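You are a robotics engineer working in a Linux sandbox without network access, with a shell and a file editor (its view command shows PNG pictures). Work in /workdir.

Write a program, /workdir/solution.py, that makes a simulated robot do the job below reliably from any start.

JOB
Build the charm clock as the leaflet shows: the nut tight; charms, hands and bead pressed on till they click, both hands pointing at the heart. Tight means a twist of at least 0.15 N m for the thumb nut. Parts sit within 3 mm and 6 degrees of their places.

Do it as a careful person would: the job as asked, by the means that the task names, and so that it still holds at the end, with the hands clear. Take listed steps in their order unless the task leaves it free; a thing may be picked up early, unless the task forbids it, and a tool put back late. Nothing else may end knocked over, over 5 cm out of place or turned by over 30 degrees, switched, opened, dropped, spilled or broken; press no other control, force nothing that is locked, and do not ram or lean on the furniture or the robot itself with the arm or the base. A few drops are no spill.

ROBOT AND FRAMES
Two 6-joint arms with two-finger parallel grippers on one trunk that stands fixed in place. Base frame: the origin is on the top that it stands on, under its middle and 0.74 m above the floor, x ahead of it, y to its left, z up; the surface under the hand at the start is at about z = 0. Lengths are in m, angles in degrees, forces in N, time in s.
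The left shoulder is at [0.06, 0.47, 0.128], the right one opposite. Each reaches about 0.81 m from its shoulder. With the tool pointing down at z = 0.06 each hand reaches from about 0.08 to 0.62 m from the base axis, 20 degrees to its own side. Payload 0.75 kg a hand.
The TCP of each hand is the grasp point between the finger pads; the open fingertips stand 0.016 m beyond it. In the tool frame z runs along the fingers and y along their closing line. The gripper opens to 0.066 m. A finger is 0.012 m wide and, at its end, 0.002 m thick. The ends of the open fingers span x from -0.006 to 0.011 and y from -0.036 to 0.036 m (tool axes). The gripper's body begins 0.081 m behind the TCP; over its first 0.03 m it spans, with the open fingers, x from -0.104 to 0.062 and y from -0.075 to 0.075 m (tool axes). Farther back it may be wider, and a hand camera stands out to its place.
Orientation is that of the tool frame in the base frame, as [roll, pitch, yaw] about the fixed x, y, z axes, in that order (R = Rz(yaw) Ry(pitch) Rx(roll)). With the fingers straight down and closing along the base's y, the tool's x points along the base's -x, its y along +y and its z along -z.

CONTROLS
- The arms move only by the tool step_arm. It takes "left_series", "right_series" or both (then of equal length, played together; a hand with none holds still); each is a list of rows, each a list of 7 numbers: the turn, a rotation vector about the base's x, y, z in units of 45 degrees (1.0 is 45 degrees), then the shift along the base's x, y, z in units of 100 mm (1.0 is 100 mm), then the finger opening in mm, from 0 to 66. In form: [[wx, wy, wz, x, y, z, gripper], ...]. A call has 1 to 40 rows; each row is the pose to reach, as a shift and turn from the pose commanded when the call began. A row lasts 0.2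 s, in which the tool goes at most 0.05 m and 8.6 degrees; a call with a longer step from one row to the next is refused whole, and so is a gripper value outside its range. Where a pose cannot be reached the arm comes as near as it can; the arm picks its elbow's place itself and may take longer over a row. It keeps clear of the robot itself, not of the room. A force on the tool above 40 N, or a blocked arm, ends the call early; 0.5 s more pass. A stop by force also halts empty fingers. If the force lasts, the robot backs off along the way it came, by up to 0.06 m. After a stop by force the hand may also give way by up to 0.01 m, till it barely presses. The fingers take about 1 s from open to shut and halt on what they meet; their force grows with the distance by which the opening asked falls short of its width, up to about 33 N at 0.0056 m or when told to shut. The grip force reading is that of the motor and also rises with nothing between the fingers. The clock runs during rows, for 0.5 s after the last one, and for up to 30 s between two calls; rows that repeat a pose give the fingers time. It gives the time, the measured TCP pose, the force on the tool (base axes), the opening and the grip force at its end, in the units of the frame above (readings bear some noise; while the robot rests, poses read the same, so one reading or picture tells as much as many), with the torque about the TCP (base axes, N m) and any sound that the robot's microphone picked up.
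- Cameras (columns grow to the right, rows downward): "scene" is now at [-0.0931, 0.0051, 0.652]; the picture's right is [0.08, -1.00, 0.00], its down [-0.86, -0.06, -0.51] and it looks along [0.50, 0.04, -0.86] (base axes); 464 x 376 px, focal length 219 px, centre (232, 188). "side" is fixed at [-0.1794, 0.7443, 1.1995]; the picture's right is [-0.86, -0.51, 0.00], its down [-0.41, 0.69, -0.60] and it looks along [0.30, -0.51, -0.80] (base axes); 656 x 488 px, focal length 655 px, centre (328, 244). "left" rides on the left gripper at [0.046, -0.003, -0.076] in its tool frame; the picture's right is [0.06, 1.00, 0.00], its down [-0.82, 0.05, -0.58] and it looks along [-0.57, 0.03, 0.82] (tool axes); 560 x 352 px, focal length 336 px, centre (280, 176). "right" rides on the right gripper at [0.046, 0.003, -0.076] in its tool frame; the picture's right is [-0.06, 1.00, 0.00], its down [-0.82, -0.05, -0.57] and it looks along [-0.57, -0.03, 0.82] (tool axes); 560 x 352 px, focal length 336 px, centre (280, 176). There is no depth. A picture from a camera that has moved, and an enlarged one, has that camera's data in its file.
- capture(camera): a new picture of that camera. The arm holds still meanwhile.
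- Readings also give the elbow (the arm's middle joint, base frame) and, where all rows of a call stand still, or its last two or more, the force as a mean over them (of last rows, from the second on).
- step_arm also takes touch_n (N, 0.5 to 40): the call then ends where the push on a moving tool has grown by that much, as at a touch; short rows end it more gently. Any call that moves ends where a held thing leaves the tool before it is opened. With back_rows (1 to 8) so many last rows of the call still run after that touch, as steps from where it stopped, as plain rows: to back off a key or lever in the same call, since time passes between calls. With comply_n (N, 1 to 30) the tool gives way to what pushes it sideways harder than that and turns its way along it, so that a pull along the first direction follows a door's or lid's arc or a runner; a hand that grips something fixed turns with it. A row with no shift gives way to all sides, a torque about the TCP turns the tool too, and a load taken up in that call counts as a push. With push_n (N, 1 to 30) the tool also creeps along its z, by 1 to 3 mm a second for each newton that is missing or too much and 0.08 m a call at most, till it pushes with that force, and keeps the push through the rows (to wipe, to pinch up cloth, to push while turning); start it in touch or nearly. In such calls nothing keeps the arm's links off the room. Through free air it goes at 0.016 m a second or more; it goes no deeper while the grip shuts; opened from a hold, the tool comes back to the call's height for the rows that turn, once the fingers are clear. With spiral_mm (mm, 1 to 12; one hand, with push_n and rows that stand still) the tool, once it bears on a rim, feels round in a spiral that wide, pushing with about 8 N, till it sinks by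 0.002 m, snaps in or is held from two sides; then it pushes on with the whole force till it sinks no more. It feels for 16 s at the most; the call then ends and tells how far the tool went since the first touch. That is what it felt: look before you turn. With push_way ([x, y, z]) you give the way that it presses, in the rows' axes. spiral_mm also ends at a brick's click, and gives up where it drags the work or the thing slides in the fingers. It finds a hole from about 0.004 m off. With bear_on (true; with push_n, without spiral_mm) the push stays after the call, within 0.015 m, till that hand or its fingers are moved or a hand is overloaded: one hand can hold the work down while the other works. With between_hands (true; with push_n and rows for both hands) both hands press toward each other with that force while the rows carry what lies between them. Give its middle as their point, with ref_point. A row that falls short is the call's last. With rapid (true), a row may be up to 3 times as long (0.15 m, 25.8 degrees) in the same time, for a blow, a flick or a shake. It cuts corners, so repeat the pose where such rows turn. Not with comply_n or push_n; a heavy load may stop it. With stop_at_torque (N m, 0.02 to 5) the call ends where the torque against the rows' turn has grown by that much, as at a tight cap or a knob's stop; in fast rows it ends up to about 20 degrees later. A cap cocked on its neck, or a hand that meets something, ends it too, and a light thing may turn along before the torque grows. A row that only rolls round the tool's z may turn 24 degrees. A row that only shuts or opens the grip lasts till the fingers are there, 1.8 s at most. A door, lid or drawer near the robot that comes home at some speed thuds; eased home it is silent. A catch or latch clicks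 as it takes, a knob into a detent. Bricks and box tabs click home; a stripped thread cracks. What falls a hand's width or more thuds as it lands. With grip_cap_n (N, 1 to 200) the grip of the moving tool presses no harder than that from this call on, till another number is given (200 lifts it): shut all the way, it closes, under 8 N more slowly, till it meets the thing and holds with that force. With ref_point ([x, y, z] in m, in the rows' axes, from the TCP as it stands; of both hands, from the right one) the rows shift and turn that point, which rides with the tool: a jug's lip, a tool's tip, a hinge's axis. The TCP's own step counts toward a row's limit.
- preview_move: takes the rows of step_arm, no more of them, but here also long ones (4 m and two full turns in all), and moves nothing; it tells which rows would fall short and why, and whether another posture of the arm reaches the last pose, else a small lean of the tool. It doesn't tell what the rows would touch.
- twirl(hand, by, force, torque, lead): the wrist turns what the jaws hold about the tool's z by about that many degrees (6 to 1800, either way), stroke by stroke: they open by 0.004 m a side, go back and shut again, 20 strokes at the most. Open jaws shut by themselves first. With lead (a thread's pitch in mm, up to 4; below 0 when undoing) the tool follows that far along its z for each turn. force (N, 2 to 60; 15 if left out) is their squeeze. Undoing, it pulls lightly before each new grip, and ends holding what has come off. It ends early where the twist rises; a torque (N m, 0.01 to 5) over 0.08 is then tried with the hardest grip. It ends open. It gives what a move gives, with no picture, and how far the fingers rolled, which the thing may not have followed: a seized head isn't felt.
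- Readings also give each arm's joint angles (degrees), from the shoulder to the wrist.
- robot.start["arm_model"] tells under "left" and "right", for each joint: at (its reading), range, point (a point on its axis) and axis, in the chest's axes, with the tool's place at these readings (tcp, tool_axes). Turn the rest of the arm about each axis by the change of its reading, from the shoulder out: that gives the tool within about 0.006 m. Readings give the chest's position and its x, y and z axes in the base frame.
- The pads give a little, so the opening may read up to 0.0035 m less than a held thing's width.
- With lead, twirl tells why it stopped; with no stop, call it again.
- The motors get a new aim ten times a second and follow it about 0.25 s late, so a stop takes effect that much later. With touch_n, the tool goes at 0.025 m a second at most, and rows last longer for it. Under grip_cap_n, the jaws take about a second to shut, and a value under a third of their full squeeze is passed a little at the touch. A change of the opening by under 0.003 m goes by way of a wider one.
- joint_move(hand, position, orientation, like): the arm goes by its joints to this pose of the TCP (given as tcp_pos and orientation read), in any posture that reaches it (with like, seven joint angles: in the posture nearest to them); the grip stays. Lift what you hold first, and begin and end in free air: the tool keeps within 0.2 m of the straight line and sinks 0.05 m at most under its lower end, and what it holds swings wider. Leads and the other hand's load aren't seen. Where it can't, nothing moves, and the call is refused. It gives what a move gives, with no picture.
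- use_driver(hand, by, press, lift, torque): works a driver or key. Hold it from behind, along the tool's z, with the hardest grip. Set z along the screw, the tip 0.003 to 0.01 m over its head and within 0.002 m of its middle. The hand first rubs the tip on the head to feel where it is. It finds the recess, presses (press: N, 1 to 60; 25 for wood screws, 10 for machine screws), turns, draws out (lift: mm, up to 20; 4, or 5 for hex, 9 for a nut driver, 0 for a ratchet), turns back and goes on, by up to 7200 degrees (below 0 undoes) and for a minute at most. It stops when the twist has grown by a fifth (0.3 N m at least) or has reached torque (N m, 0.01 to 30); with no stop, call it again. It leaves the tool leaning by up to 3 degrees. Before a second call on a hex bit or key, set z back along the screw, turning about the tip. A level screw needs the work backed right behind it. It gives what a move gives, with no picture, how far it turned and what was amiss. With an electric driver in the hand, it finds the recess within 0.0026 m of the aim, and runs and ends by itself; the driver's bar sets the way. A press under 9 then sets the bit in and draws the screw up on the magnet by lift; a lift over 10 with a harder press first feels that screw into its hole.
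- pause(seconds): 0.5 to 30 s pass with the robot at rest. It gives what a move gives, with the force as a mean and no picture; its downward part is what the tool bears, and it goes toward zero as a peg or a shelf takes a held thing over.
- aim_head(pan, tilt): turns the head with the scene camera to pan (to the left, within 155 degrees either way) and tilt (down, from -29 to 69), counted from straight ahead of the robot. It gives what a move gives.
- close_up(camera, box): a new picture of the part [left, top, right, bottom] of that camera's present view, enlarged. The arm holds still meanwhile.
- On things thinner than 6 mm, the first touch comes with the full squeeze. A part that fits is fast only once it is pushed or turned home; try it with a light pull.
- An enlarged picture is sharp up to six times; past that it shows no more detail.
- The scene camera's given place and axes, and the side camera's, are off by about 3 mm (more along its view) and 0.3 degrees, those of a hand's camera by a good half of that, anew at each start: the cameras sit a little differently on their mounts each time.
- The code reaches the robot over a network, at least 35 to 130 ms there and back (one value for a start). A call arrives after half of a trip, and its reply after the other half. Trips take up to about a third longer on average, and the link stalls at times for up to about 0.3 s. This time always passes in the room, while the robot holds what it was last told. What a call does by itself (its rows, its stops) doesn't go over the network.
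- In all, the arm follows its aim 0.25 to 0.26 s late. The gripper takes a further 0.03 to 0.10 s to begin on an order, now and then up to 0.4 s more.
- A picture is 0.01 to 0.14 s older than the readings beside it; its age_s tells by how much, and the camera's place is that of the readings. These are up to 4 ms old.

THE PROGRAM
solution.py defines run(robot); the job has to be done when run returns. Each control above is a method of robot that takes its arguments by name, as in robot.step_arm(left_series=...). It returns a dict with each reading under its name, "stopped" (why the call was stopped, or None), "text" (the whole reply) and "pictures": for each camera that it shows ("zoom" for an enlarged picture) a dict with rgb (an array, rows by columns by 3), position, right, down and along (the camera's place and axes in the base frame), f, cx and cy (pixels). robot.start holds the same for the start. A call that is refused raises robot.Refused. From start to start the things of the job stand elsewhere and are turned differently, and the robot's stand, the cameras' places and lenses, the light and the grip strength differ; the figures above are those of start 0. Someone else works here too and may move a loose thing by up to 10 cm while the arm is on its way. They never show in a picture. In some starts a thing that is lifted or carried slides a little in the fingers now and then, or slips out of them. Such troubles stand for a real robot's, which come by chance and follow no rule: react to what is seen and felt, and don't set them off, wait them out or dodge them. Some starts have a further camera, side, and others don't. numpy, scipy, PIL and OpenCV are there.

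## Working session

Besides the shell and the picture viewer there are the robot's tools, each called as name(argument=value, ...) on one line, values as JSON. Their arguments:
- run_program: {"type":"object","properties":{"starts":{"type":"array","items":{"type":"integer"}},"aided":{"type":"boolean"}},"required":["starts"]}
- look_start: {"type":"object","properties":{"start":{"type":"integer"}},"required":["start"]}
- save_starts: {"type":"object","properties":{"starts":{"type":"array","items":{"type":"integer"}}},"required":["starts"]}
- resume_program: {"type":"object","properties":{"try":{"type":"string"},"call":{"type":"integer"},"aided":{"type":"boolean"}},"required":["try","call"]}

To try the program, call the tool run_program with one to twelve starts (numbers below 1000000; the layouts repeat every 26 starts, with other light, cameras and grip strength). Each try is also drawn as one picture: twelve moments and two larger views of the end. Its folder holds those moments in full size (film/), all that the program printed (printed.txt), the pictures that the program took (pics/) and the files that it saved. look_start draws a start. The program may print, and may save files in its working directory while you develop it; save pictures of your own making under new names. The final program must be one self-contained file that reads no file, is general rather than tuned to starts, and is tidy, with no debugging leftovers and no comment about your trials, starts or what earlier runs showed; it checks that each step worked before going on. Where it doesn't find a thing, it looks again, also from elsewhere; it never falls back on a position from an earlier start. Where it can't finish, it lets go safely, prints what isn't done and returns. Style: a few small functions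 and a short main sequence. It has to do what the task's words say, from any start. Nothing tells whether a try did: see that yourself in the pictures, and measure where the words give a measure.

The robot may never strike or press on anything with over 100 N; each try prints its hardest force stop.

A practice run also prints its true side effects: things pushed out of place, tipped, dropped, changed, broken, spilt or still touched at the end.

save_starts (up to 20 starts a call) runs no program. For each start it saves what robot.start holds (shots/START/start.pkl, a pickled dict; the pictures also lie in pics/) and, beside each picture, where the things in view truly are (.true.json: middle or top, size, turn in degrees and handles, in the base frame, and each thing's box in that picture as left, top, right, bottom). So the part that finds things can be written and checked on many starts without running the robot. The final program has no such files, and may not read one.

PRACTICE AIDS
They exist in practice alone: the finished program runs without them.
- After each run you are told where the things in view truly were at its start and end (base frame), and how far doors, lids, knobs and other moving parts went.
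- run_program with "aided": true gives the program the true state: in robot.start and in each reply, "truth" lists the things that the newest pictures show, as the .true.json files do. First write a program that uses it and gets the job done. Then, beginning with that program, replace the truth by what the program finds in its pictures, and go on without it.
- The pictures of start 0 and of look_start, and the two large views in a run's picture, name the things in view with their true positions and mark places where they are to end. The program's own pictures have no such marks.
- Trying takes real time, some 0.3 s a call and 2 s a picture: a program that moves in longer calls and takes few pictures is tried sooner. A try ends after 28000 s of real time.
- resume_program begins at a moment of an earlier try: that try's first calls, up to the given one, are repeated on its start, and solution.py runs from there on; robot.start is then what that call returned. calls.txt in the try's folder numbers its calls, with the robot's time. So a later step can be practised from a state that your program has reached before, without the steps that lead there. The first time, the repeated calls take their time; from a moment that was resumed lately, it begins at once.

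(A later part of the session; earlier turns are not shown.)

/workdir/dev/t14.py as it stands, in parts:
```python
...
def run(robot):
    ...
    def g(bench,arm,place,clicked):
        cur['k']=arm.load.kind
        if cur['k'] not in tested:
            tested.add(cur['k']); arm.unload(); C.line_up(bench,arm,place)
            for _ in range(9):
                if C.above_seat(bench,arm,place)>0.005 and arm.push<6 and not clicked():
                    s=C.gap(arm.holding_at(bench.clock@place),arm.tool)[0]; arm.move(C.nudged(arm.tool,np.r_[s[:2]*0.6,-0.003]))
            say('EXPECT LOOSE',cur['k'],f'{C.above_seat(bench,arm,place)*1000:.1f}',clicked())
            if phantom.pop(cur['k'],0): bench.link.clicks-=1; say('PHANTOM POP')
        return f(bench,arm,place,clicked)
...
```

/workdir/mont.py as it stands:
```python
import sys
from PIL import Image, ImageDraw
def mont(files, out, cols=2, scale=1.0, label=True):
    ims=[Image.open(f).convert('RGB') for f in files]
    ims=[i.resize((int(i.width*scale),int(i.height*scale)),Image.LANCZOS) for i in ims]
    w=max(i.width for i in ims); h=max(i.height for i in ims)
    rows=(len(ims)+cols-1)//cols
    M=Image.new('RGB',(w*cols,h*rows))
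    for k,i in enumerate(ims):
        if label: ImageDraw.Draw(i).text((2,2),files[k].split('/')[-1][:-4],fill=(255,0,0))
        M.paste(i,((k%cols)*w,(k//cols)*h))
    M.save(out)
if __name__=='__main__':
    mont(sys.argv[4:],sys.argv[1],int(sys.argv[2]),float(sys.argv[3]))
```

```bash
cd /workdir && for s in 321 312 320 324 332 334; do echo == $s; grep "UNHEARD\|PULL\|EXPECT\|PHANTOM\|EVENT pop\|SPIRAL pop\|!! try_pull" runs/052_start$s/out.txt | sed 's/|[0-9]*s\]//; s/^\[//; s/ None//; s/EXPECT LOOSE/EL/; s/ flower//; s/ hand//' | cut -c1-40 | tr '\n' ';' | cut -c1-1500; echo; done
```

```text
== 321
231 EL heart 3.8 False;235 PULL heart loose [0.89, 0.5];250 UNHEARD heart;260 EVENT pop;260 PULL heart loose [0.13, 0.96];299 EL star 1.1 False;303 PULL star loose [0.98, 0.34];313 UNHEARD star;331 PULL star fast [0.21, 1.0];356 EL blue 4.3 False;360 PULL blue loose [0.95, 0.18];370 UNHEARD blue;377 EVENT pop;378 PULL blue loose [0.1, 0.17];421 EVENT pop;563 EL pink 2.5 False;563 PHANTOM POP;602 EVENT pop;603 PULL star loose [0.36, 0.06];677 PULL blue loose [0.28, 0.3];739 EVENT pop;741 PULL heart loose [1.0, 0.03];848 EVENT pop;895 PULL star fast [0.15, 0.92];1004 EL hour 3.4 False;1008 PULL hour loose [0.28, 0.08];1075 EL minute 14.3 False;1126 EL bead 2.8 False;1132 PULL bead loose [0.94, 0.07];

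== 312
221 EL heart 3.4 False;226 PULL heart loose [1.0, 0.1];241 UNHEARD heart;243 SPIRAL pop  it sank and bears again,;310 PULL heart loose [0.83, 0.29];418 EVENT pop;483 EL star 3.7 False;488 PULL star loose [1.0, 0.16];498 UNHEARD star;520 PULL star fast [0.0, 1.0];544 EL blue 4.1 False;548 PULL blue loose [0.93, 0.71];613 EL pink 4.3 False;613 PHANTOM POP;654 EVENT pop;728 EVENT pop;730 PULL blue loose [0.8, 0.1];774 EVENT pop;775 PULL heart loose [0.85, 0.39];918 EVENT pop;919 PULL blue loose [0.96, 0.19];971 PULL star fast [0.17, 0.99];1078 EL hour 16.5 False;1096 UNHEARD hour;1101 EVENT pop;1105 PULL hour loose [0.98, 0.11];1193 EL minute 1.7 False;1197 PULL minute loose [0.98, 0.22];1239 EL bead 4.5 False;1245 PULL bead loose [0.94, 0.15];1260 UNHEARD bead;1267 EVENT pop;1269 PULL bead loose [0.95, 0.25];

== 320
277 EL heart 3.3 False;281 PULL heart loose [0.9, 0.21];292 UNHEARD heart;297 EVENT pop;403 EL star 3.4 False;407 PULL star loose [1.0, 0.08];446 EL blue 4.7 False;450 PULL blue loose [0.99, 0.26];461 UNHEARD blue;465 EVENT pop;516 PULL heart fast [0.13, 0.86];720 EL pink 4.3 False;720 PHANTOM POP;764 EVENT pop;764 PULL star loose [0.56, 0.96];792 EVENT pop;794 PULL blue loose [0.87, 0.11];835 EVENT pop;837 PULL heart loose [0.86, 0.09];988 EL hour 10.9 False;1007 UNHEARD hour;1012 EVENT pop;1101 EL minute 2.4 False;1105 PULL minute loose [0.95, 0.24];1122 UNHEARD minute;1128 EVENT pop;1130 PULL minute loose [0.94, 0.06];1168 EVENT pop;1170 PULL hour loose [0.77, 0.16];1294 EL bead 3.4 False;1301 PULL bead loose [0.85, 0.14];1320 UNHEARD bead;1331 EVENT pop;1333 PULL bead loose [0.8, 0.17];

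== 324
215 EL heart 4.2 False;219 PULL heart loose [1.0, 0.06];238 EVENT pop;306 EL star 2.6 False;311 PULL star loose [1.0, 0.04];325 UNHEARD star;346 PULL star fast [0.04, 0.99];369 EL blue 3.6 False;373 PULL blue loose [0.91, 0.14];445 EL pink 2.8 False;445 PHANTOM POP;495 PULL star fast [0.24, 1.0];518 EVENT pop;518 PULL blue loose [0.15, 0.91];597 EL hour 7.6 False;614 UNHEARD hour;621 EVENT pop;623 PULL hour loose [0.97, 0.1];716 EL minute 3.5 False;720 PULL minute loose [0.93, 0.27];737 UNHEARD minute;742 !! try_pull the minute has turned be;743 EVENT pop;801 EVENT pop;924 EL bead 3.1 False;930 PULL bead loose [0.96, 0.24];

== 332
249 EL heart 4.5 False;253 PULL heart loose [1.0, 0.07];266 UNHEARD heart;277 EVENT pop;277 PULL heart loose [0.03, 0.96];314 EL star 4.5 False;318 PULL star loose [0.99, 0.26];329 UNHEARD star;341 EVENT pop;341 PULL star loose [0.08, 0.98];386 EL blue 3.8 False;390 PULL blue loose [0.9, 0.14];454 EL pink 4.4 False;454 PHANTOM POP;492 EVENT pop;496 PULL star loose [0.98, 0.16];580 PULL blue fast [0.15, 0.91];598 EVENT pop;638 EVENT pop;640 PULL star loose [0.97, 0.24];797 EL hour 6.5 False;832 EVENT pop;939 EL minute 4.4 False;943 PULL minute loose [0.94, 0.27];980 EVENT pop;1093 EL bead 3.8 False;1099 PULL bead loose [0.85, 0.09];

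== 334
223 EL heart 5.0 False;227 PULL heart loose [0.92, 0.28];301 UNHEARD star;318 PULL star fast [0.12, 1.0];344 EL blue 3.0 False;348 PULL blue loose [0.92, 0.23];361 UNHEARD blue;369 PULL blue loose [0.35, 0.24];370 EVENT pop;414 EVENT pop;414 PULL heart loose [0.22, 0.88];527 EL pink 4.2 False;527 PHANTOM POP;566 EVENT pop;639 EVENT pop;763 EVENT pop;763 PULL blue loose [0.19, 0.82];842 EL hour 6.1 False;858 UNHEARD hour;859 SPIRAL pop  it sank and bears again,;978 EL minute 3.4 False;982 PULL minute loose [0.91, 0.17];996 UNHEARD minute;1002 EVENT pop;1003 PULL minute loose [0.9, 0.24];1039 EVENT pop;1100 EVENT pop;1141 EVENT pop;1162 EVENT pop;1291 EL bead 2.0 False;1297 PULL bead loose [0.98, 0.24];1308 UNHEARD bead;1313 EVENT pop;1318 PULL bead loose [0.96, 0.31];1350 EVENT pop;1387 EVENT pop;
```

```bash
cd /workdir && grep -E "^\[(67[1-9]|680)\|" runs/052_start321/out.txt | cut -c1-150; grep -E "^\[(36[4-9]|370)\|" runs/052_start334/out.txt | cut -c1-150;  grep -E "^\[(73[89]|74[0-3])\|" runs/052_start324/out.txt | cut -c1-150; ls runs/052_start321/ov | grep 067; ls runs/052_start334/ov | grep 036; python3 mont.py m.png 2 0.8 runs/052_start321/ov/067[4-7].jpg runs/052_start334/ov/036[6-9].jpg
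```

```text
[671|742s]  sight blue flower [ 365.0 -111.3   30.1] y-7.2 t0.6 d [-0.1  0.4 -0.1] share 0.96
[672|744s]    r cmd[0.0 0.0 0.0]0° got[-0.2 -0.4 -0.7] z47.4 F[-1.0 -0.1  4.0] Tz-0.03 w26.5 
[673|744s]  held blue flower [ 3.1  0.8 17.9] d [-0.2 -0.1 -0.0] [-0.2  0.1 -0.4] share 1.00 
[674|746s]    r cmd[ 0.0  0.0 13.0]0° got[-3.1 -3.8  0.6] z48.3 F[-0.4 -0.2 -4.7] Tz-0.16 w26.5 
[675|747s]    r cmd[ 0.0  0.0 13.0]0° got[ 0.2 -0.8  5.7] z54.0 F[ 0.0  0.3 -6.8] Tz0.01 w26.5 
[676|748s]    r cmd[ 0.0  0.0 13.0]0° got[-0.3 -0.2  9.3] z63.3 F[ 0.7  1.1 -7.3] Tz-0.01 w26.8 
[677|748s]  held blue flower [ 3.1  0.7 18.6] d [ 0.0 -0.1  0.7] [ 0.8  0.2 -0.5] share 1.00 
[677|748s] PULL blue flower loose [0.28, 0.3]
[678|749s]    r cmd[ 1.3  5.3 35.5]3° got[ 1.1  7.6 35.1] z98.6 F[ 0.6  1.4 -7.1] Tz0.03 w26.9 
[679|749s]  held blue flower [ 3.1  0.7 19.0] d [-0.0  0.0  0.5] [-0.1  0.2 -0.7] share 0.97 
[679|749s]  match 0.28
[679|749s] !! see_clock the clock is not where it was
[679|749s] !! press_fit the clock is not where it was
[679|749s] TAKE_STOCK clicks 3 done 5
[680|755s]    r cmd[ -35.6 -364.2  181.2]65° got[ -31.8 -361.7  195.8] z294.6 F[-0.2  0.1 -6.9] Tz-0.02 w26.9 
[364|409s]    r cmd[ 0.0  0.0 -3.5]0° got[0.0 0.0 0.0] z47.2 F[-2.0 -8.3 16.4] Tz0.03 w26.3 
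[364|409s]  lowered to [ 2.8 -0.8  0.7] [-1.5  2.0 -0.3] F16
[365|410s]    r cmd[ 0.0  0.0 12.5]0° got[-6.8  4.1  0.1] z47.3 F[-1.0 -3.9 -1.9] Tz-0.01 w26.3 
[366|410s]  held blue flower [ 2.4  0.8 18.0] d [-0.1  0.0 -0.4] [-0.7  0.3  1.1] share 1.00 
[367|411s]    r cmd[ 0.0  0.0 13.0]0° got[-2.6  0.8  4.5] z51.9 F[-0.3 -2.8 -4.5] Tz-0.02 w26.3 
[368|412s]    r cmd[ 0.0  0.0 13.0]0° got[-2.0  0.2  5.7] z57.6 F[-0.5  0.0 -5.6] Tz-0.05 w26.3 
[369|412s]  held blue flower [ 2.4  0.8 18.9] d [-0.1 -0.0  0.8] [0.9 0.4 0.1] share 0.99 
[369|412s] PULL blue flower loose [0.35, 0.24]
[370|414s] EVENT pop None
[370|414s]    r cmd[18.1 -8.5 40.3]1° got[19.9 -3.4 55.5] z113.5 F[1.6 2.1 1.3] Tz-0.06 w26.6 pop
[370|414s] !! press_fit the arm was stopped
[370|414s] TAKE_STOCK clicks 1 done 4
[738|783s] SPIRAL None 
[738|783s]  lower from [ 1.0 -3.5  0.2] [ 1.4  2.2 -0.6]
[739|784s]    l cmd[ 0.0  0.0 -3.5]0° got[ 0.0 -0.1 -0.1] z76.9 F[-0.5  8.3 12.9] Tz0.00 w15.1 
[740|784s]    l cmd[ 0.0  0.0 -3.5]0° got[0.0 0.0 0.0] z76.9 F[-1.0 11.5 18.8] Tz-0.01 w15.1 
[740|784s]  lowered to [ 1.0 -3.4  0.3] [ 1.5  2.3 -0.2] F19
[741|785s]    l cmd[ 0.0  0.0 14.2]0° got[-2.0  0.0  0.2] z77.1 F[ 1.6  4.3 -0.3] Tz-0.02 w15.1 
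[742|785s] !! see_held the minute hand has turned between the fingers
[742|785s] !! try_pull the minute hand has turned between the fingers
[742|785s] !! press_fit the minute hand has turned between the fingers
[742|785s] TAKE_STOCK clicks 6 done 8
[743|791s] EVENT pop None
[743|791s]    l cmd[ 16.1 447.9 202.9]12° got[  2.3 437.2 202.4] z279.5 F[-1.0  0.1 -1.8] Tz-0.01 w15.1 pop
[743|791s] !! park the arm was stopped
[743|791s] !! find_clock the arm was stopped
[743|791s] !! take_stock the arm was stopped
[743|791s] TAKE_STOCK clicks 5 done 8
0671.jpg
0673.jpg
0677.jpg
0679.jpg
0366.jpg
0369.jpg
1036.jpg
```

View /workdir/m.png

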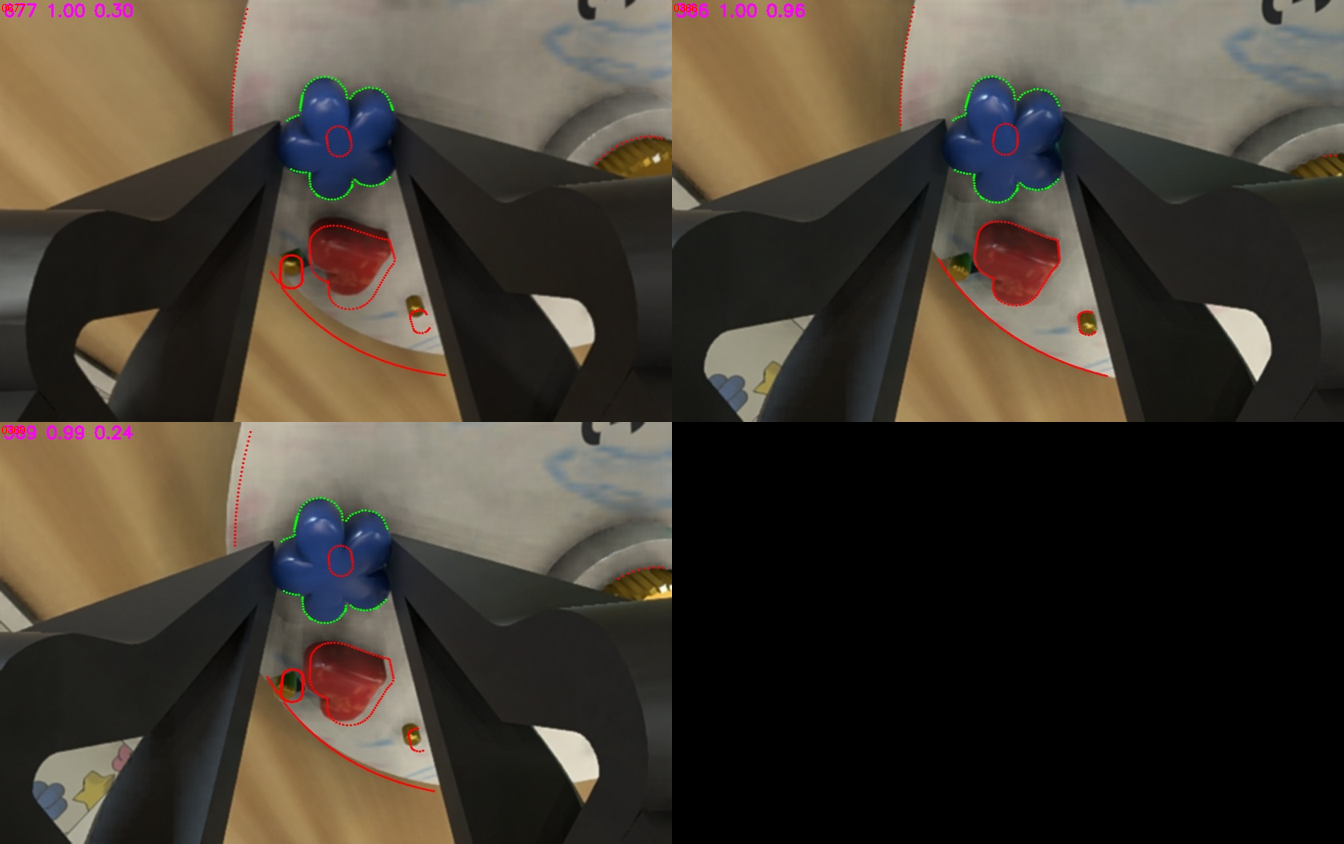

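```bash
cd /workdir && grep -E "^\[(41[6-9]|42[01])\|" runs/052_start321/out.txt | cut -c1-150; echo; grep -E "^\[(46[1-5])\|" runs/052_start320/out.txt | cut -c1-150; echo; grep -E "^\[(29[2-7])\|" runs/052_start320/out.txt | cut -c1-150; echo;  grep -E "^\[(59[5-8])\|" runs/052_start332/out.txt | cut -c1-150; echo; grep -E "^\[(63[5-9])\|" runs/052_start334/out.txt | cut -c1-150; echo; grep -E "^\[(100[4-8])\|" runs/052_start321/out.txt | cut -c1-150
```

```text
[416|473s]    r cmd[1.5 4.5 0.0]0° got[ 3.9  4.9 10.3] z58.9 F[-2.1 -2.1 -2.1] Tz-0.01 w40.6 
[417|474s]    r cmd[-2.4 -0.4 -7.6]0° got[-0.1  2.2 -1.7] z57.2 F[1.2 2.3 0.4] Tz-0.01 w40.6 
[418|475s]    r cmd[-2.3 -2.6 -6.1]0° got[ -3.1  -3.8 -10.9] z46.3 F[2.6 2.4 1.7] Tz0.00 w40.6 
[419|475s]  sight heart [388.3 -61.1  28.7] y-3.2 t1.9 d [ 1.3  0.2 -2.2] share 0.98
[420|476s]    r cmd[0.0 0.0 0.0]0° got[-0.3  1.0 -0.1] z46.3 F[3.6 4.5 2.5] Tz-0.03 w25.0 
[421|478s] EVENT pop None
[421|478s]    r cmd[ 4.3 -5.3 49.1]2° got[ 2.5 -6.8 38.1] z84.4 F[ 0.4  1.1 -2.0] Tz-0.02 w25.0 pop
[421|478s] !! press_fit the arm was stopped
[421|478s] TAKE_STOCK clicks 0 done 3

[461|480s] UNHEARD blue flower
[461|480s]    l cmd[-0.2  0.1 -3.5]0° got[-0.3  0.5 -1.9] z48.1 F[-1.2  1.4  8.6] Tz-0.02 w26.6 
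[461|480s]  lowered to [-0.1 -0.4  1.5] [0.6 0.8 0.0] F9
[462|497s] SPIRAL None 
[462|497s]  lower from [-0.1 -5.8  2.3] [ 0.2  0.8 -1.6]
[463|498s]    l cmd[ 0.0  0.0 -3.5]0° got[ 0.1 -0.1  0.0] z47.3 F[-3.5  7.4 15.1] Tz-0.11 w26.6 
[463|498s]  lowered to [-0.2 -5.7  2.3] [ 0.2  0.8 -1.5] F15
[464|498s]    l cmd[ 0.0  0.0 11.6]0° got[-2.4 -1.4  0.2] z47.5 F[-2.0  5.6 -2.2] Tz0.06 w26.6 
[465|500s] EVENT pop None
[465|500s]    l cmd[ 2.2 -4.3 52.1]2° got[ -5.5 -12.7  42.7] z90.2 F[-0.5  1.2 -0.8] Tz0.00 w26.6 pop
[465|500s] !! press_fit the arm was stopped
[465|500s] TAKE_STOCK clicks 1 done 4

[292|301s] UNHEARD heart
[292|301s]    l cmd[-0.1 -0.2 -3.5]0° got[-0.1  0.0 -1.0] z48.4 F[-2.5  2.0  8.6] Tz-0.03 w21.7 
[292|301s]  lowered to [ 0.0 -0.4  1.6] [0.3 0.2 0.3] F9
[293|318s] SPIRAL None 
[293|318s]  lower from [ 1.0 -6.1  2.3] [ 1.1  1.7 -2.5]
[294|319s]    l cmd[ 0.0  0.0 -3.5]0° got[0.0 0.1 0.0] z47.7 F[ 5.6 -1.3  9.5] Tz0.08 w21.7 
[295|320s]    l cmd[ 0.0  0.0 -3.5]0° got[-0.1 -0.1  0.0] z47.7 F[ 4.4 -0.3 15.9] Tz0.07 w21.7 
[295|320s]  lowered to [ 1.1 -6.1  2.3] [ 1.1  1.7 -2.5] F16
[296|321s]    l cmd[ 0.0  0.0 12.1]0° got[-3.7  0.8  0.1] z47.8 F[4.1 0.3 3.6] Tz0.11 w21.7 
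[297|322s] EVENT pop None
[297|322s]    l cmd[ 4.8 -6.9 52.2]2° got[ -7.1 -10.6  40.5] z88.3 F[-0.6  1.3 -0.7] Tz0.01 w21.7 pop
[297|322s] !! press_fit the arm was stopped
[297|322s] TAKE_STOCK clicks -1 done 2

[595|656s]  sight blue flower [ 353.6 -104.0   29.7] y2.4 t0.4 d [-0.1  0.5  0.3] share 0.94
[596|657s]    r cmd[0.0 0.0 0.0]0° got[-0.5  0.5 -0.4] z46.3 F[-2.0 -2.4  4.3] Tz0.00 w26.5 
[597|658s]    r cmd[0.0 0.0 4.0]0° got[-0.7 -0.4  0.1] z46.4 F[-0.3  0.0 -2.1] Tz-0.04 w26.5 
[598|660s] EVENT pop None
[598|660s]    r cmd[-0.5  8.2 50.6]1° got[-1.7  7.0 40.9] z87.3 F[ 0.2  0.1 -2.0] Tz0.00 w26.5 pop
[598|660s] !! press_fit the arm was stopped
[598|660s] TAKE_STOCK clicks 2 done 5

[635|670s]    r cmd[  0.2   0.3 -15.0]1° got[  0.6   1.4 -14.8] z56.8 F[0.0 0.3 1.9] Tz0.02 w36.2 
[636|671s]    r cmd[-0.3 -1.2 -2.7]0° got[ 0.0 -0.4 -3.1] z53.7 F[ 0.3 -0.2  3.4] Tz0.01 w35.9 
[637|671s]  sight heart [ 404.7 -395.8   35.9] y1.5 t2.5 d [0.1 0.1 0.4] share 0.87
[638|673s]    r cmd[0.0 0.0 0.0]0° got[ 0.5 -0.4 -0.5] z53.1 F[ 0.3 -0.1  3.3] Tz0.00 w21.5 
[639|675s] EVENT pop None
[639|675s]    r cmd[ -8.7 -31.1  44.5]32° got[-11.2 -31.5  33.5] z86.6 F[ 0.4  0.1 -2.4] Tz0.02 w21.8 pop
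[639|675s] !! press_fit the arm was stopped
[639|675s] TAKE_STOCK clicks 1 done 4

[1004|1097s]    r cmd[-0.5 -0.7 -3.0]0° got[-0.7 -0.4 -3.7] z80.7 F[2.6 2.5 2.7] Tz-0.05 w15.0 
[1004|1097s] EXPECT LOOSE hour hand 3.4 False
[1005|1097s]  held hour hand [ 5.5 -0.1 20.1] d [ 0.3  0.0 -0.1] [-0.0 -0.2  0.1] share 0.82 
[1006|1098s]    r cmd[ 0.0  0.0 13.0]0° got[-2.9 -3.0  5.4] z86.0 F[ 1.3  2.0 -2.0] Tz0.05 w15.0 
[1007|1099s]    r cmd[ 0.0  0.0 13.0]0° got[-0.7 -1.6 12.8] z98.8 F[ 0.0 -0.3 -1.8] Tz0.05 w15.0 
[1008|1099s]  held hour hand [ 5.1 -0.1 20.4] d [-0.4 -0.0  0.4] [0.2 0.3 0.7] share 0.83 
[1008|1099s] PULL hour hand loose [0.28, 0.08]
```

```bash
cd /workdir && grep -n "STEP\|!! \(press\|take\)\|EVENT\|PICK\|TAKE\|SET_DOWN\|INSPECT\|DONE\|TILTED" runs/052_start320/out.txt | awk -F'[][|]' '$2>=460 && $2<=680' | cut -c1-150; echo; grep -n "STEP\|!! \(press\|take\)\|EVENT\|PICK\|TAKE\|SET_DOWN\|INSPECT\|DONE\|AIMED\|TWIST" runs/052_start332/out.txt | awk -F'[][|]' '$2>=790' | cut -c1-150
```

```text
492:[465|500s] EVENT pop None
494:[465|500s] !! press_fit the arm was stopped
495:[465|500s] TAKE_STOCK clicks 1 done 4
499:[478|504s] SET_DOWN blue flower [225.0   0.0   0.0] y-30.0 t0.0
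516:[492|530s] STEP heart at 12 real 764s
517:[493|530s] PICK heart left cost 0.9 at [385.7 119.0  30.0] y105.1 t0.0 heading -165 tilt 0 spin 0
551:[521|554s] DONE heart at 12
552:[521|554s] STEP blue flower at 1 real 800s
557:[528|567s] INSPECT blue flower [ 301.5 -202.9    0.2] y59.8 t0.6 [('flower charm', -109.0, 0)]
561:[534|578s] INSPECT blue flower [214.9  -1.8   0.1] y41.6 t0.3 [('flower charm', 18.0, 0)]
563:[537|584s] PICK blue flower left cost 0.1 at [214.9  -1.8   0.1] y41.6 t0.0 heading 42 tilt 0 spin 288
576:[549|598s] !! press_fit the blue flower has turned between the fingers
577:[549|598s] TAKE_STOCK clicks 2 done 4
581:[561|603s] SET_DOWN blue flower [225.0   0.0   0.0] y-60.0 t0.0
582:[562|613s] EVENT None stopped in row 14 (left hand): the held thing left the tool; the commanded pose is now the measured one
585:[562|613s] !! take_stock the blue flower slipped out
586:[562|613s] TAKE_STOCK clicks 2 done 4
587:[563|614s] EVENT thud None
593:[568|618s] STEP blue flower at 1 real 872s
598:[583|633s] INSPECT blue flower [ 301.7 -202.7    0.2] y59.5 t0.8 [('flower charm', -109.0, 0)]
602:[589|642s] INSPECT blue flower [ 411.0 -278.0    0.1] y4.3 t0.6 [('flower charm', -164.0, 0)]
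604:[593|642s] PICK blue flower right cost 5.5 at [ 301.7 -202.7    0.2] y59.5 t0.0 heading -228 tilt 0 spin 72
614:[602|657s] SET_DOWN blue flower [225.0   0.0   0.0] y72.0 t0.0
627:[613|672s] PICK blue flower left cost 0.5 at [224.8   1.1   0.0] y71.5 t0.0 heading -72 tilt 0 spin 0
657:[637|695s] DONE blue flower at 1
658:[637|695s] STEP blue flower at 4 real 998s
660:[640|699s] PICK blue flower right cost 7.2 at [ 411.0 -278.0    0.1] y4.3 t0.0 heading 40 tilt -28 spin 288
697:[670|725s] DONE blue flower at 4
698:[670|725s] STEP pink flower at 2 real 1061s
699:[674|725s] PICK pink flower right cost 5.2 at [ 293.8 -371.2    0.0] y23.8 t0.0 heading -84 tilt 0 spin 72

891:[821|886s] AIMED hour hand 9.0 share 0.91 aim 0.1 true [11]
902:[832|895s] EVENT pop None
904:[832|895s] !! press_fit the hour hand was 9 degrees askew
905:[832|895s] TAKE_STOCK clicks 5 done 7
909:[843|900s] SET_DOWN hour hand [200.0   0.0   0.0] y90.0 t0.0
927:[857|924s] STEP hour hand real 1418s
931:[861|933s] INSPECT hour hand [215.3  17.2   0.7] y95.8 t0.9 [('hour hand', 7.0, 0)]
933:[864|939s] PICK hour hand right cost 4.3 at [215.3  17.2   0.7] y95.8 t0.0 heading -264 tilt 0 spin 0
969:[895|969s] AIMED hour hand -0.1 share 0.93 aim -0.3 true [1]
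970:[895|969s] DONE hour hand
971:[895|969s] STEP minute hand real 1481s
973:[898|973s] PICK minute hand left cost 9.6 at [244.4 231.8   0.0] y52.6 t0.0 heading 33 tilt -28 spin 0
977:[900|976s] !! press_fit the minute hand is not where it was
978:[900|976s] TAKE_STOCK clicks 6 done 8
981:[904|980s] STEP minute hand real 1498s
986:[916|1001s] INSPECT minute hand [254.6 243.0  -0.1] y52.6 t1.1 []
987:[918|1001s] PICK minute hand left cost 9.9 at [254.6 243.0  -0.1] y52.6 t0.0 heading 13 tilt -28 spin 0
1043:[965|1049s] AIMED minute hand -5.8 share 0.97 aim -0.1 true []
1058:[980|1061s] EVENT pop None
1060:[980|1061s] !! press_fit the minute hand was -6 degrees askew
1061:[980|1061s] TAKE_STOCK clicks 6 done 8
1065:[990|1066s] SET_DOWN minute hand [250.0 250.0   0.0] y0.0 t0.0
1085:[1006|1089s] STEP minute hand real 1646s
1089:[1010|1097s] INSPECT minute hand [248.4 250.1   9.6] y-18.0 t175.6 []
1090:[1012|1097s] PICK minute hand left cost 1.0 at [248.4 250.1   9.6] y-18.0 t175.6 heading -198 tilt -44 spin 0
1094:[1014|1110s] !! press_fit the minute hand is not where it was
1095:[1014|1110s] TAKE_STOCK clicks 6 done 8
1098:[1019|1118s] STEP minute hand real 1684s
1103:[1031|1141s] INSPECT minute hand [247.0 251.1  -0.0] y-17.7 t0.3 []
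1104:[1033|1141s] PICK minute hand left cost 9.9 at [247.0 251.1  -0.0] y-17.7 t0.0 heading -58 tilt -28 spin 0
1148:[1072|1179s] AIMED minute hand -2.9 share 0.97 aim -0.4 true []
1149:[1072|1179s] DONE minute hand
1150:[1072|1179s] STEP bead real 1958s
1152:[1075|1185s] PICK bead right cost 3.9 at [ 459.1 -228.7    0.0] y-5.4 t0.0 heading 70 tilt -10 spin 15
1204:[1121|1224s] DONE bead
1205:[1121|1224s] TAKE_STOCK clicks 8 done 10
```

```bash
cd /workdir && cat > /tmp/q.py <<'EOF'
import glob,re,collections
c=collections.Counter(); runs=0
for d in sorted(glob.glob('/workdir/runs/0[3-5]*')):
    try: O=open(d+'/out.txt').read().split('\n')
    except Exception: continue
    if d[14:17] not in('036','046','048','050','051','052'): continue
    runs+=1
    last=''
    for i,l in enumerate(O):
        if '!! press_fit' in l or '!! fasten' in l:
            last=re.sub(r'-?\d+','',l.split('!! ')[1].split(' ',1)[1])
            last=re.sub('blue flower|pink flower|star|heart|hour hand|minute hand|bead|nut','X',last)
            nxt=[x for x in O[i+1:i+12] if 'SET_DOWN' in x or 'STEP' in x][:1]
            if nxt and 'SET_DOWN' in nxt[0]: c[last]+=1
        if 'STEP' in l: last=''
        if 'held thing left' in l and 'cmd' in l and last: print(d[14:],last,'|',l[:120])
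print(runs,c)
EOF
python3 /tmp/q.py | cut -c1-330; grep -E "^\[(54[5-9]|55[01]|56[1-3])\|" runs/052_start320/out.txt | cut -c1-170;  grep -E "^\[(81[2-9]|82[01])\|" runs/052_start332/out.txt | cut -c1-170; grep -E "^\[(95[7-9]|96[0-5])\|" runs/052_start332/out.txt | cut -c1-170
```

```text
036_start163 the arm was stopped | [938|1000s]    l cmd[ -30.3 -169.6 -248.2]36° got[ 0.3 -0.4 -2.0] z282.9 F[-1.2 -0.1 -1.9] Tz-0.01 w0.3 stopped in row 1
036_start163 the clock is not where it was | [958|1021s]    l cmd[124.6 368.6 202.0]63° got[ 1.2  0.7 41.0] z119.0 F[-2.4  1.9  0.0] Tz0.00 w0.0 stopped in row 5 (le
036_start172 the X has turned between the fingers | [614|808s]    r cmd[ -50.4 -394.1  188.6]2° got[ -29.6 -226.5  123.2] z214.6 F[-2.8 -0.7 -1.2] Tz0.00 w0.0 thud stopped 
050_start312 the X was  degrees askew | [337|358s]    r cmd[  -8.7 -408.7  230.6]73° got[  -1.7 -112.3   86.4] z135.8 F[-1.8 -1.3 -0.4] Tz-0.03 w0.0 stopped in 
051_start312 the X was  degrees askew | [597|587s]    l cmd[ 0.4 -3.1 -3.5]0° got[ 0.0  1.0 -3.0] z44.7 F[ 0.6 -0.3 -1.3] Tz0.06 w0.0 stopped in row 1 (left han
052_start312 another part popped off | [791|862s]    r cmd[  17.9  243.5 -254.0]31° got[  15.1  243.4 -245.1] z47.5 F[ 0.5  0.3 -0.4] Tz-0.02 w0.2 thud stopped
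052_start320 the X has turned between the fingers | [562|613s]    l cmd[-105.6 -472.1 -236.4]60° got[ -55.7 -239.9 -108.1] z164.8 F[ 2.3 -2.4  0.2] Tz0.02 w0.0 stopped in r
052_start334 another part popped off | [1335|1433s]    r cmd[-0.0  0.4 -3.5]0° got[0.8 0.4 0.4] z27.4 F[-0.4 -0.2  4.9] Tz0.00 w0.1 stopped in row 1 (right han
52 Counter({'the arm was stopped': 27, 'the X was  degrees askew': 27, 'another part popped off': 27, 'the X has turned between the fingers': 14, 'the X at  did not click': 9, 'the X did not click': 8, 'the clock is not where it was': 7, 'the X met no thread and has to be turned over': 4})
[545|592s]  sight blue flower [226.1  -1.4   1.7] y40.7 t0.5 d [-0.1  0.2  0.8] share 1.00
[546|594s]    l cmd[0.0 0.0 0.0]0° got[ 0.1 -0.5 -1.2] z17.0 F[ 1.2 -0.7  6.7] Tz-0.02 w26.4 
[547|594s]    l cmd[0.0 0.0 5.7]0° got[-0.7  0.7  0.0] z17.0 F[-0.1  0.8  0.3] Tz-0.03 w26.4 
[548|598s]    l cmd[196.8 126.2  81.9]3° got[195.8 122.3  90.1] z107.1 F[0.2 0.1 1.7] Tz-0.01 w20.3 
[549|598s] !! see_held the blue flower has turned between the fingers
[549|598s] !! press_fit the blue flower has turned between the fingers
[549|598s] TAKE_STOCK clicks 2 done 4
[550|603s]    l cmd[-94.3 346.3 172.6]38° got[-92.7 344.8 165.5] z272.9 F[ 1.2  0.3 -1.9] Tz0.01 w20.3 
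[561|603s] survey {'blue flower': [[316, -208]], 'pink flower': [[294, -371]], 'hour hand': [[245, 226]], 'minute hand': [[318, 197]], 'bead': [[475, -247]]}
[561|603s] SET_DOWN blue flower [225.0   0.0   0.0] y-60.0 t0.0
[562|613s] EVENT None stopped in row 14 (left hand): the held thing left the tool; the commanded pose is now the measured one
[562|613s]    l cmd[-105.6 -472.1 -236.4]60° got[ -55.7 -239.9 -108.1] z164.8 F[ 2.3 -2.4  0.2] Tz0.02 w0.0 stopped in row 14 (left hand): the held thing left the tool; t
[562|613s] !! set_down the blue flower slipped out
[562|613s] !! take_stock the blue flower slipped out
[562|613s] TAKE_STOCK clicks 2 done 4
[563|614s] EVENT thud None
[563|614s]    l cmd[0.0 0.0 0.0]0° got[-0.5  0.6 -0.5] z164.3 F[ 1.9 -2.6  0.0] Tz0.00 w16.9 thud
[563|614s]  release roll 16.4
[812|880s]    r cmd[ 0.3 -0.1 -3.5]0° got[ 0.3  0.4 -1.4] z75.7 F[0.2 1.3 1.2] Tz-0.01 w13.9 
[813|880s]    r cmd[ 0.1 -0.3 -3.5]0° got[ 0.1 -0.7 -3.3] z72.4 F[1.8 1.7 1.0] Tz0.01 w13.9 
[814|881s]    r cmd[ 0.0  0.1 -3.5]0° got[ 0.1  0.3 -1.7] z70.7 F[1.6 1.1 1.3] Tz-0.02 w13.9 
[815|882s]    r cmd[-0.0 -0.1 -3.5]0° got[-0.1 -0.4 -3.2] z67.5 F[1.6 1.1 1.3] Tz-0.01 w13.9 
[816|883s]    r cmd[ 0.0  0.2 -3.5]0° got[ 0.1  0.3 -1.7] z65.8 F[-0.3 -0.1  8.0] Tz-0.03 w13.9 snap
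[816|883s]  lowered to [-0.1 -0.0  0.2] [-0.8  0.6 -0.1] F8
[817|884s]    r cmd[0.0 0.0 3.2]0° got[0.0 0.0 0.0] z65.8 F[-0.3 -1.0  4.6] Tz0.01 w13.9 
[818|885s]    r cmd[0.0 0.0 0.0]0° got[-0.2 -0.5 -1.2] z64.6 F[-0.7 -1.0  0.5] Tz0.03 w21.0 
[818|885s]  release roll -69.3
[819|886s]    r cmd[ 0.0  0.0 40.0]0° got[-1.4 -1.7 22.2] z86.8 F[ 1.2  1.7 -1.2] Tz0.01 w21.0 
[820|886s]  clock [373.1 -46.6  -0.6] y1.8 t0.0 d [-0.1 -0.4  0.0] lean [-0.9 -0.3  0.0] share 0.98
[821|886s] AIMED hour hand 9.0 share 0.91 aim 0.1 true [11]
[957|1043s]    l cmd[-0.2  0.1 -3.5]0° got[ 0.0 -0.1 -1.9] z77.1 F[ 3.2 -4.7  1.9] Tz0.02 w15.0 
[958|1044s]    l cmd[-0.2  0.1 -3.5]0° got[-0.1  0.2 -1.5] z75.6 F[ 1.8 -4.3  2.7] Tz0.05 w15.0 
[959|1045s]    l cmd[-0.1  0.0 -3.5]0° got[ 0.0 -0.2 -1.5] z74.1 F[ 1.3 -3.4  2.6] Tz0.03 w15.0 
[960|1046s]    l cmd[-0.1  0.1 -3.5]0° got[ 0.0  0.1 -0.9] z73.2 F[-0.2 -0.7  7.3] Tz0.02 w15.0 snap
[960|1046s]  lowered to [-0.2  0.1  0.0] [1.8 0.7 0.1] F7
[961|1046s]    l cmd[0.0 0.0 2.9]0° got[ 0.0 -0.1 -0.1] z73.1 F[ 1.1 -1.1  4.9] Tz0.04 w15.0 
[962|1047s]    l cmd[0.0 0.0 0.0]0° got[-0.6  0.2 -0.7] z72.4 F[ 0.0 -0.7  1.2] Tz-0.03 w21.9 
[962|1047s]  release roll 25.6
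[963|1049s]    l cmd[ 0.0  0.0 40.0]0° got[-1.8  3.7 17.7] z90.1 F[ 0.5 -2.0 -2.0] Tz-0.01 w21.9 
[964|1049s]  clock [380.3 -32.1  -4.5] y5.1 t0.0 d [-0.5 -0.8  0.2] lean [-1.0 -3.8  0.0] share 0.95
[965|1049s] AIMED minute hand -5.8 share 0.97 aim -0.1 true []
```

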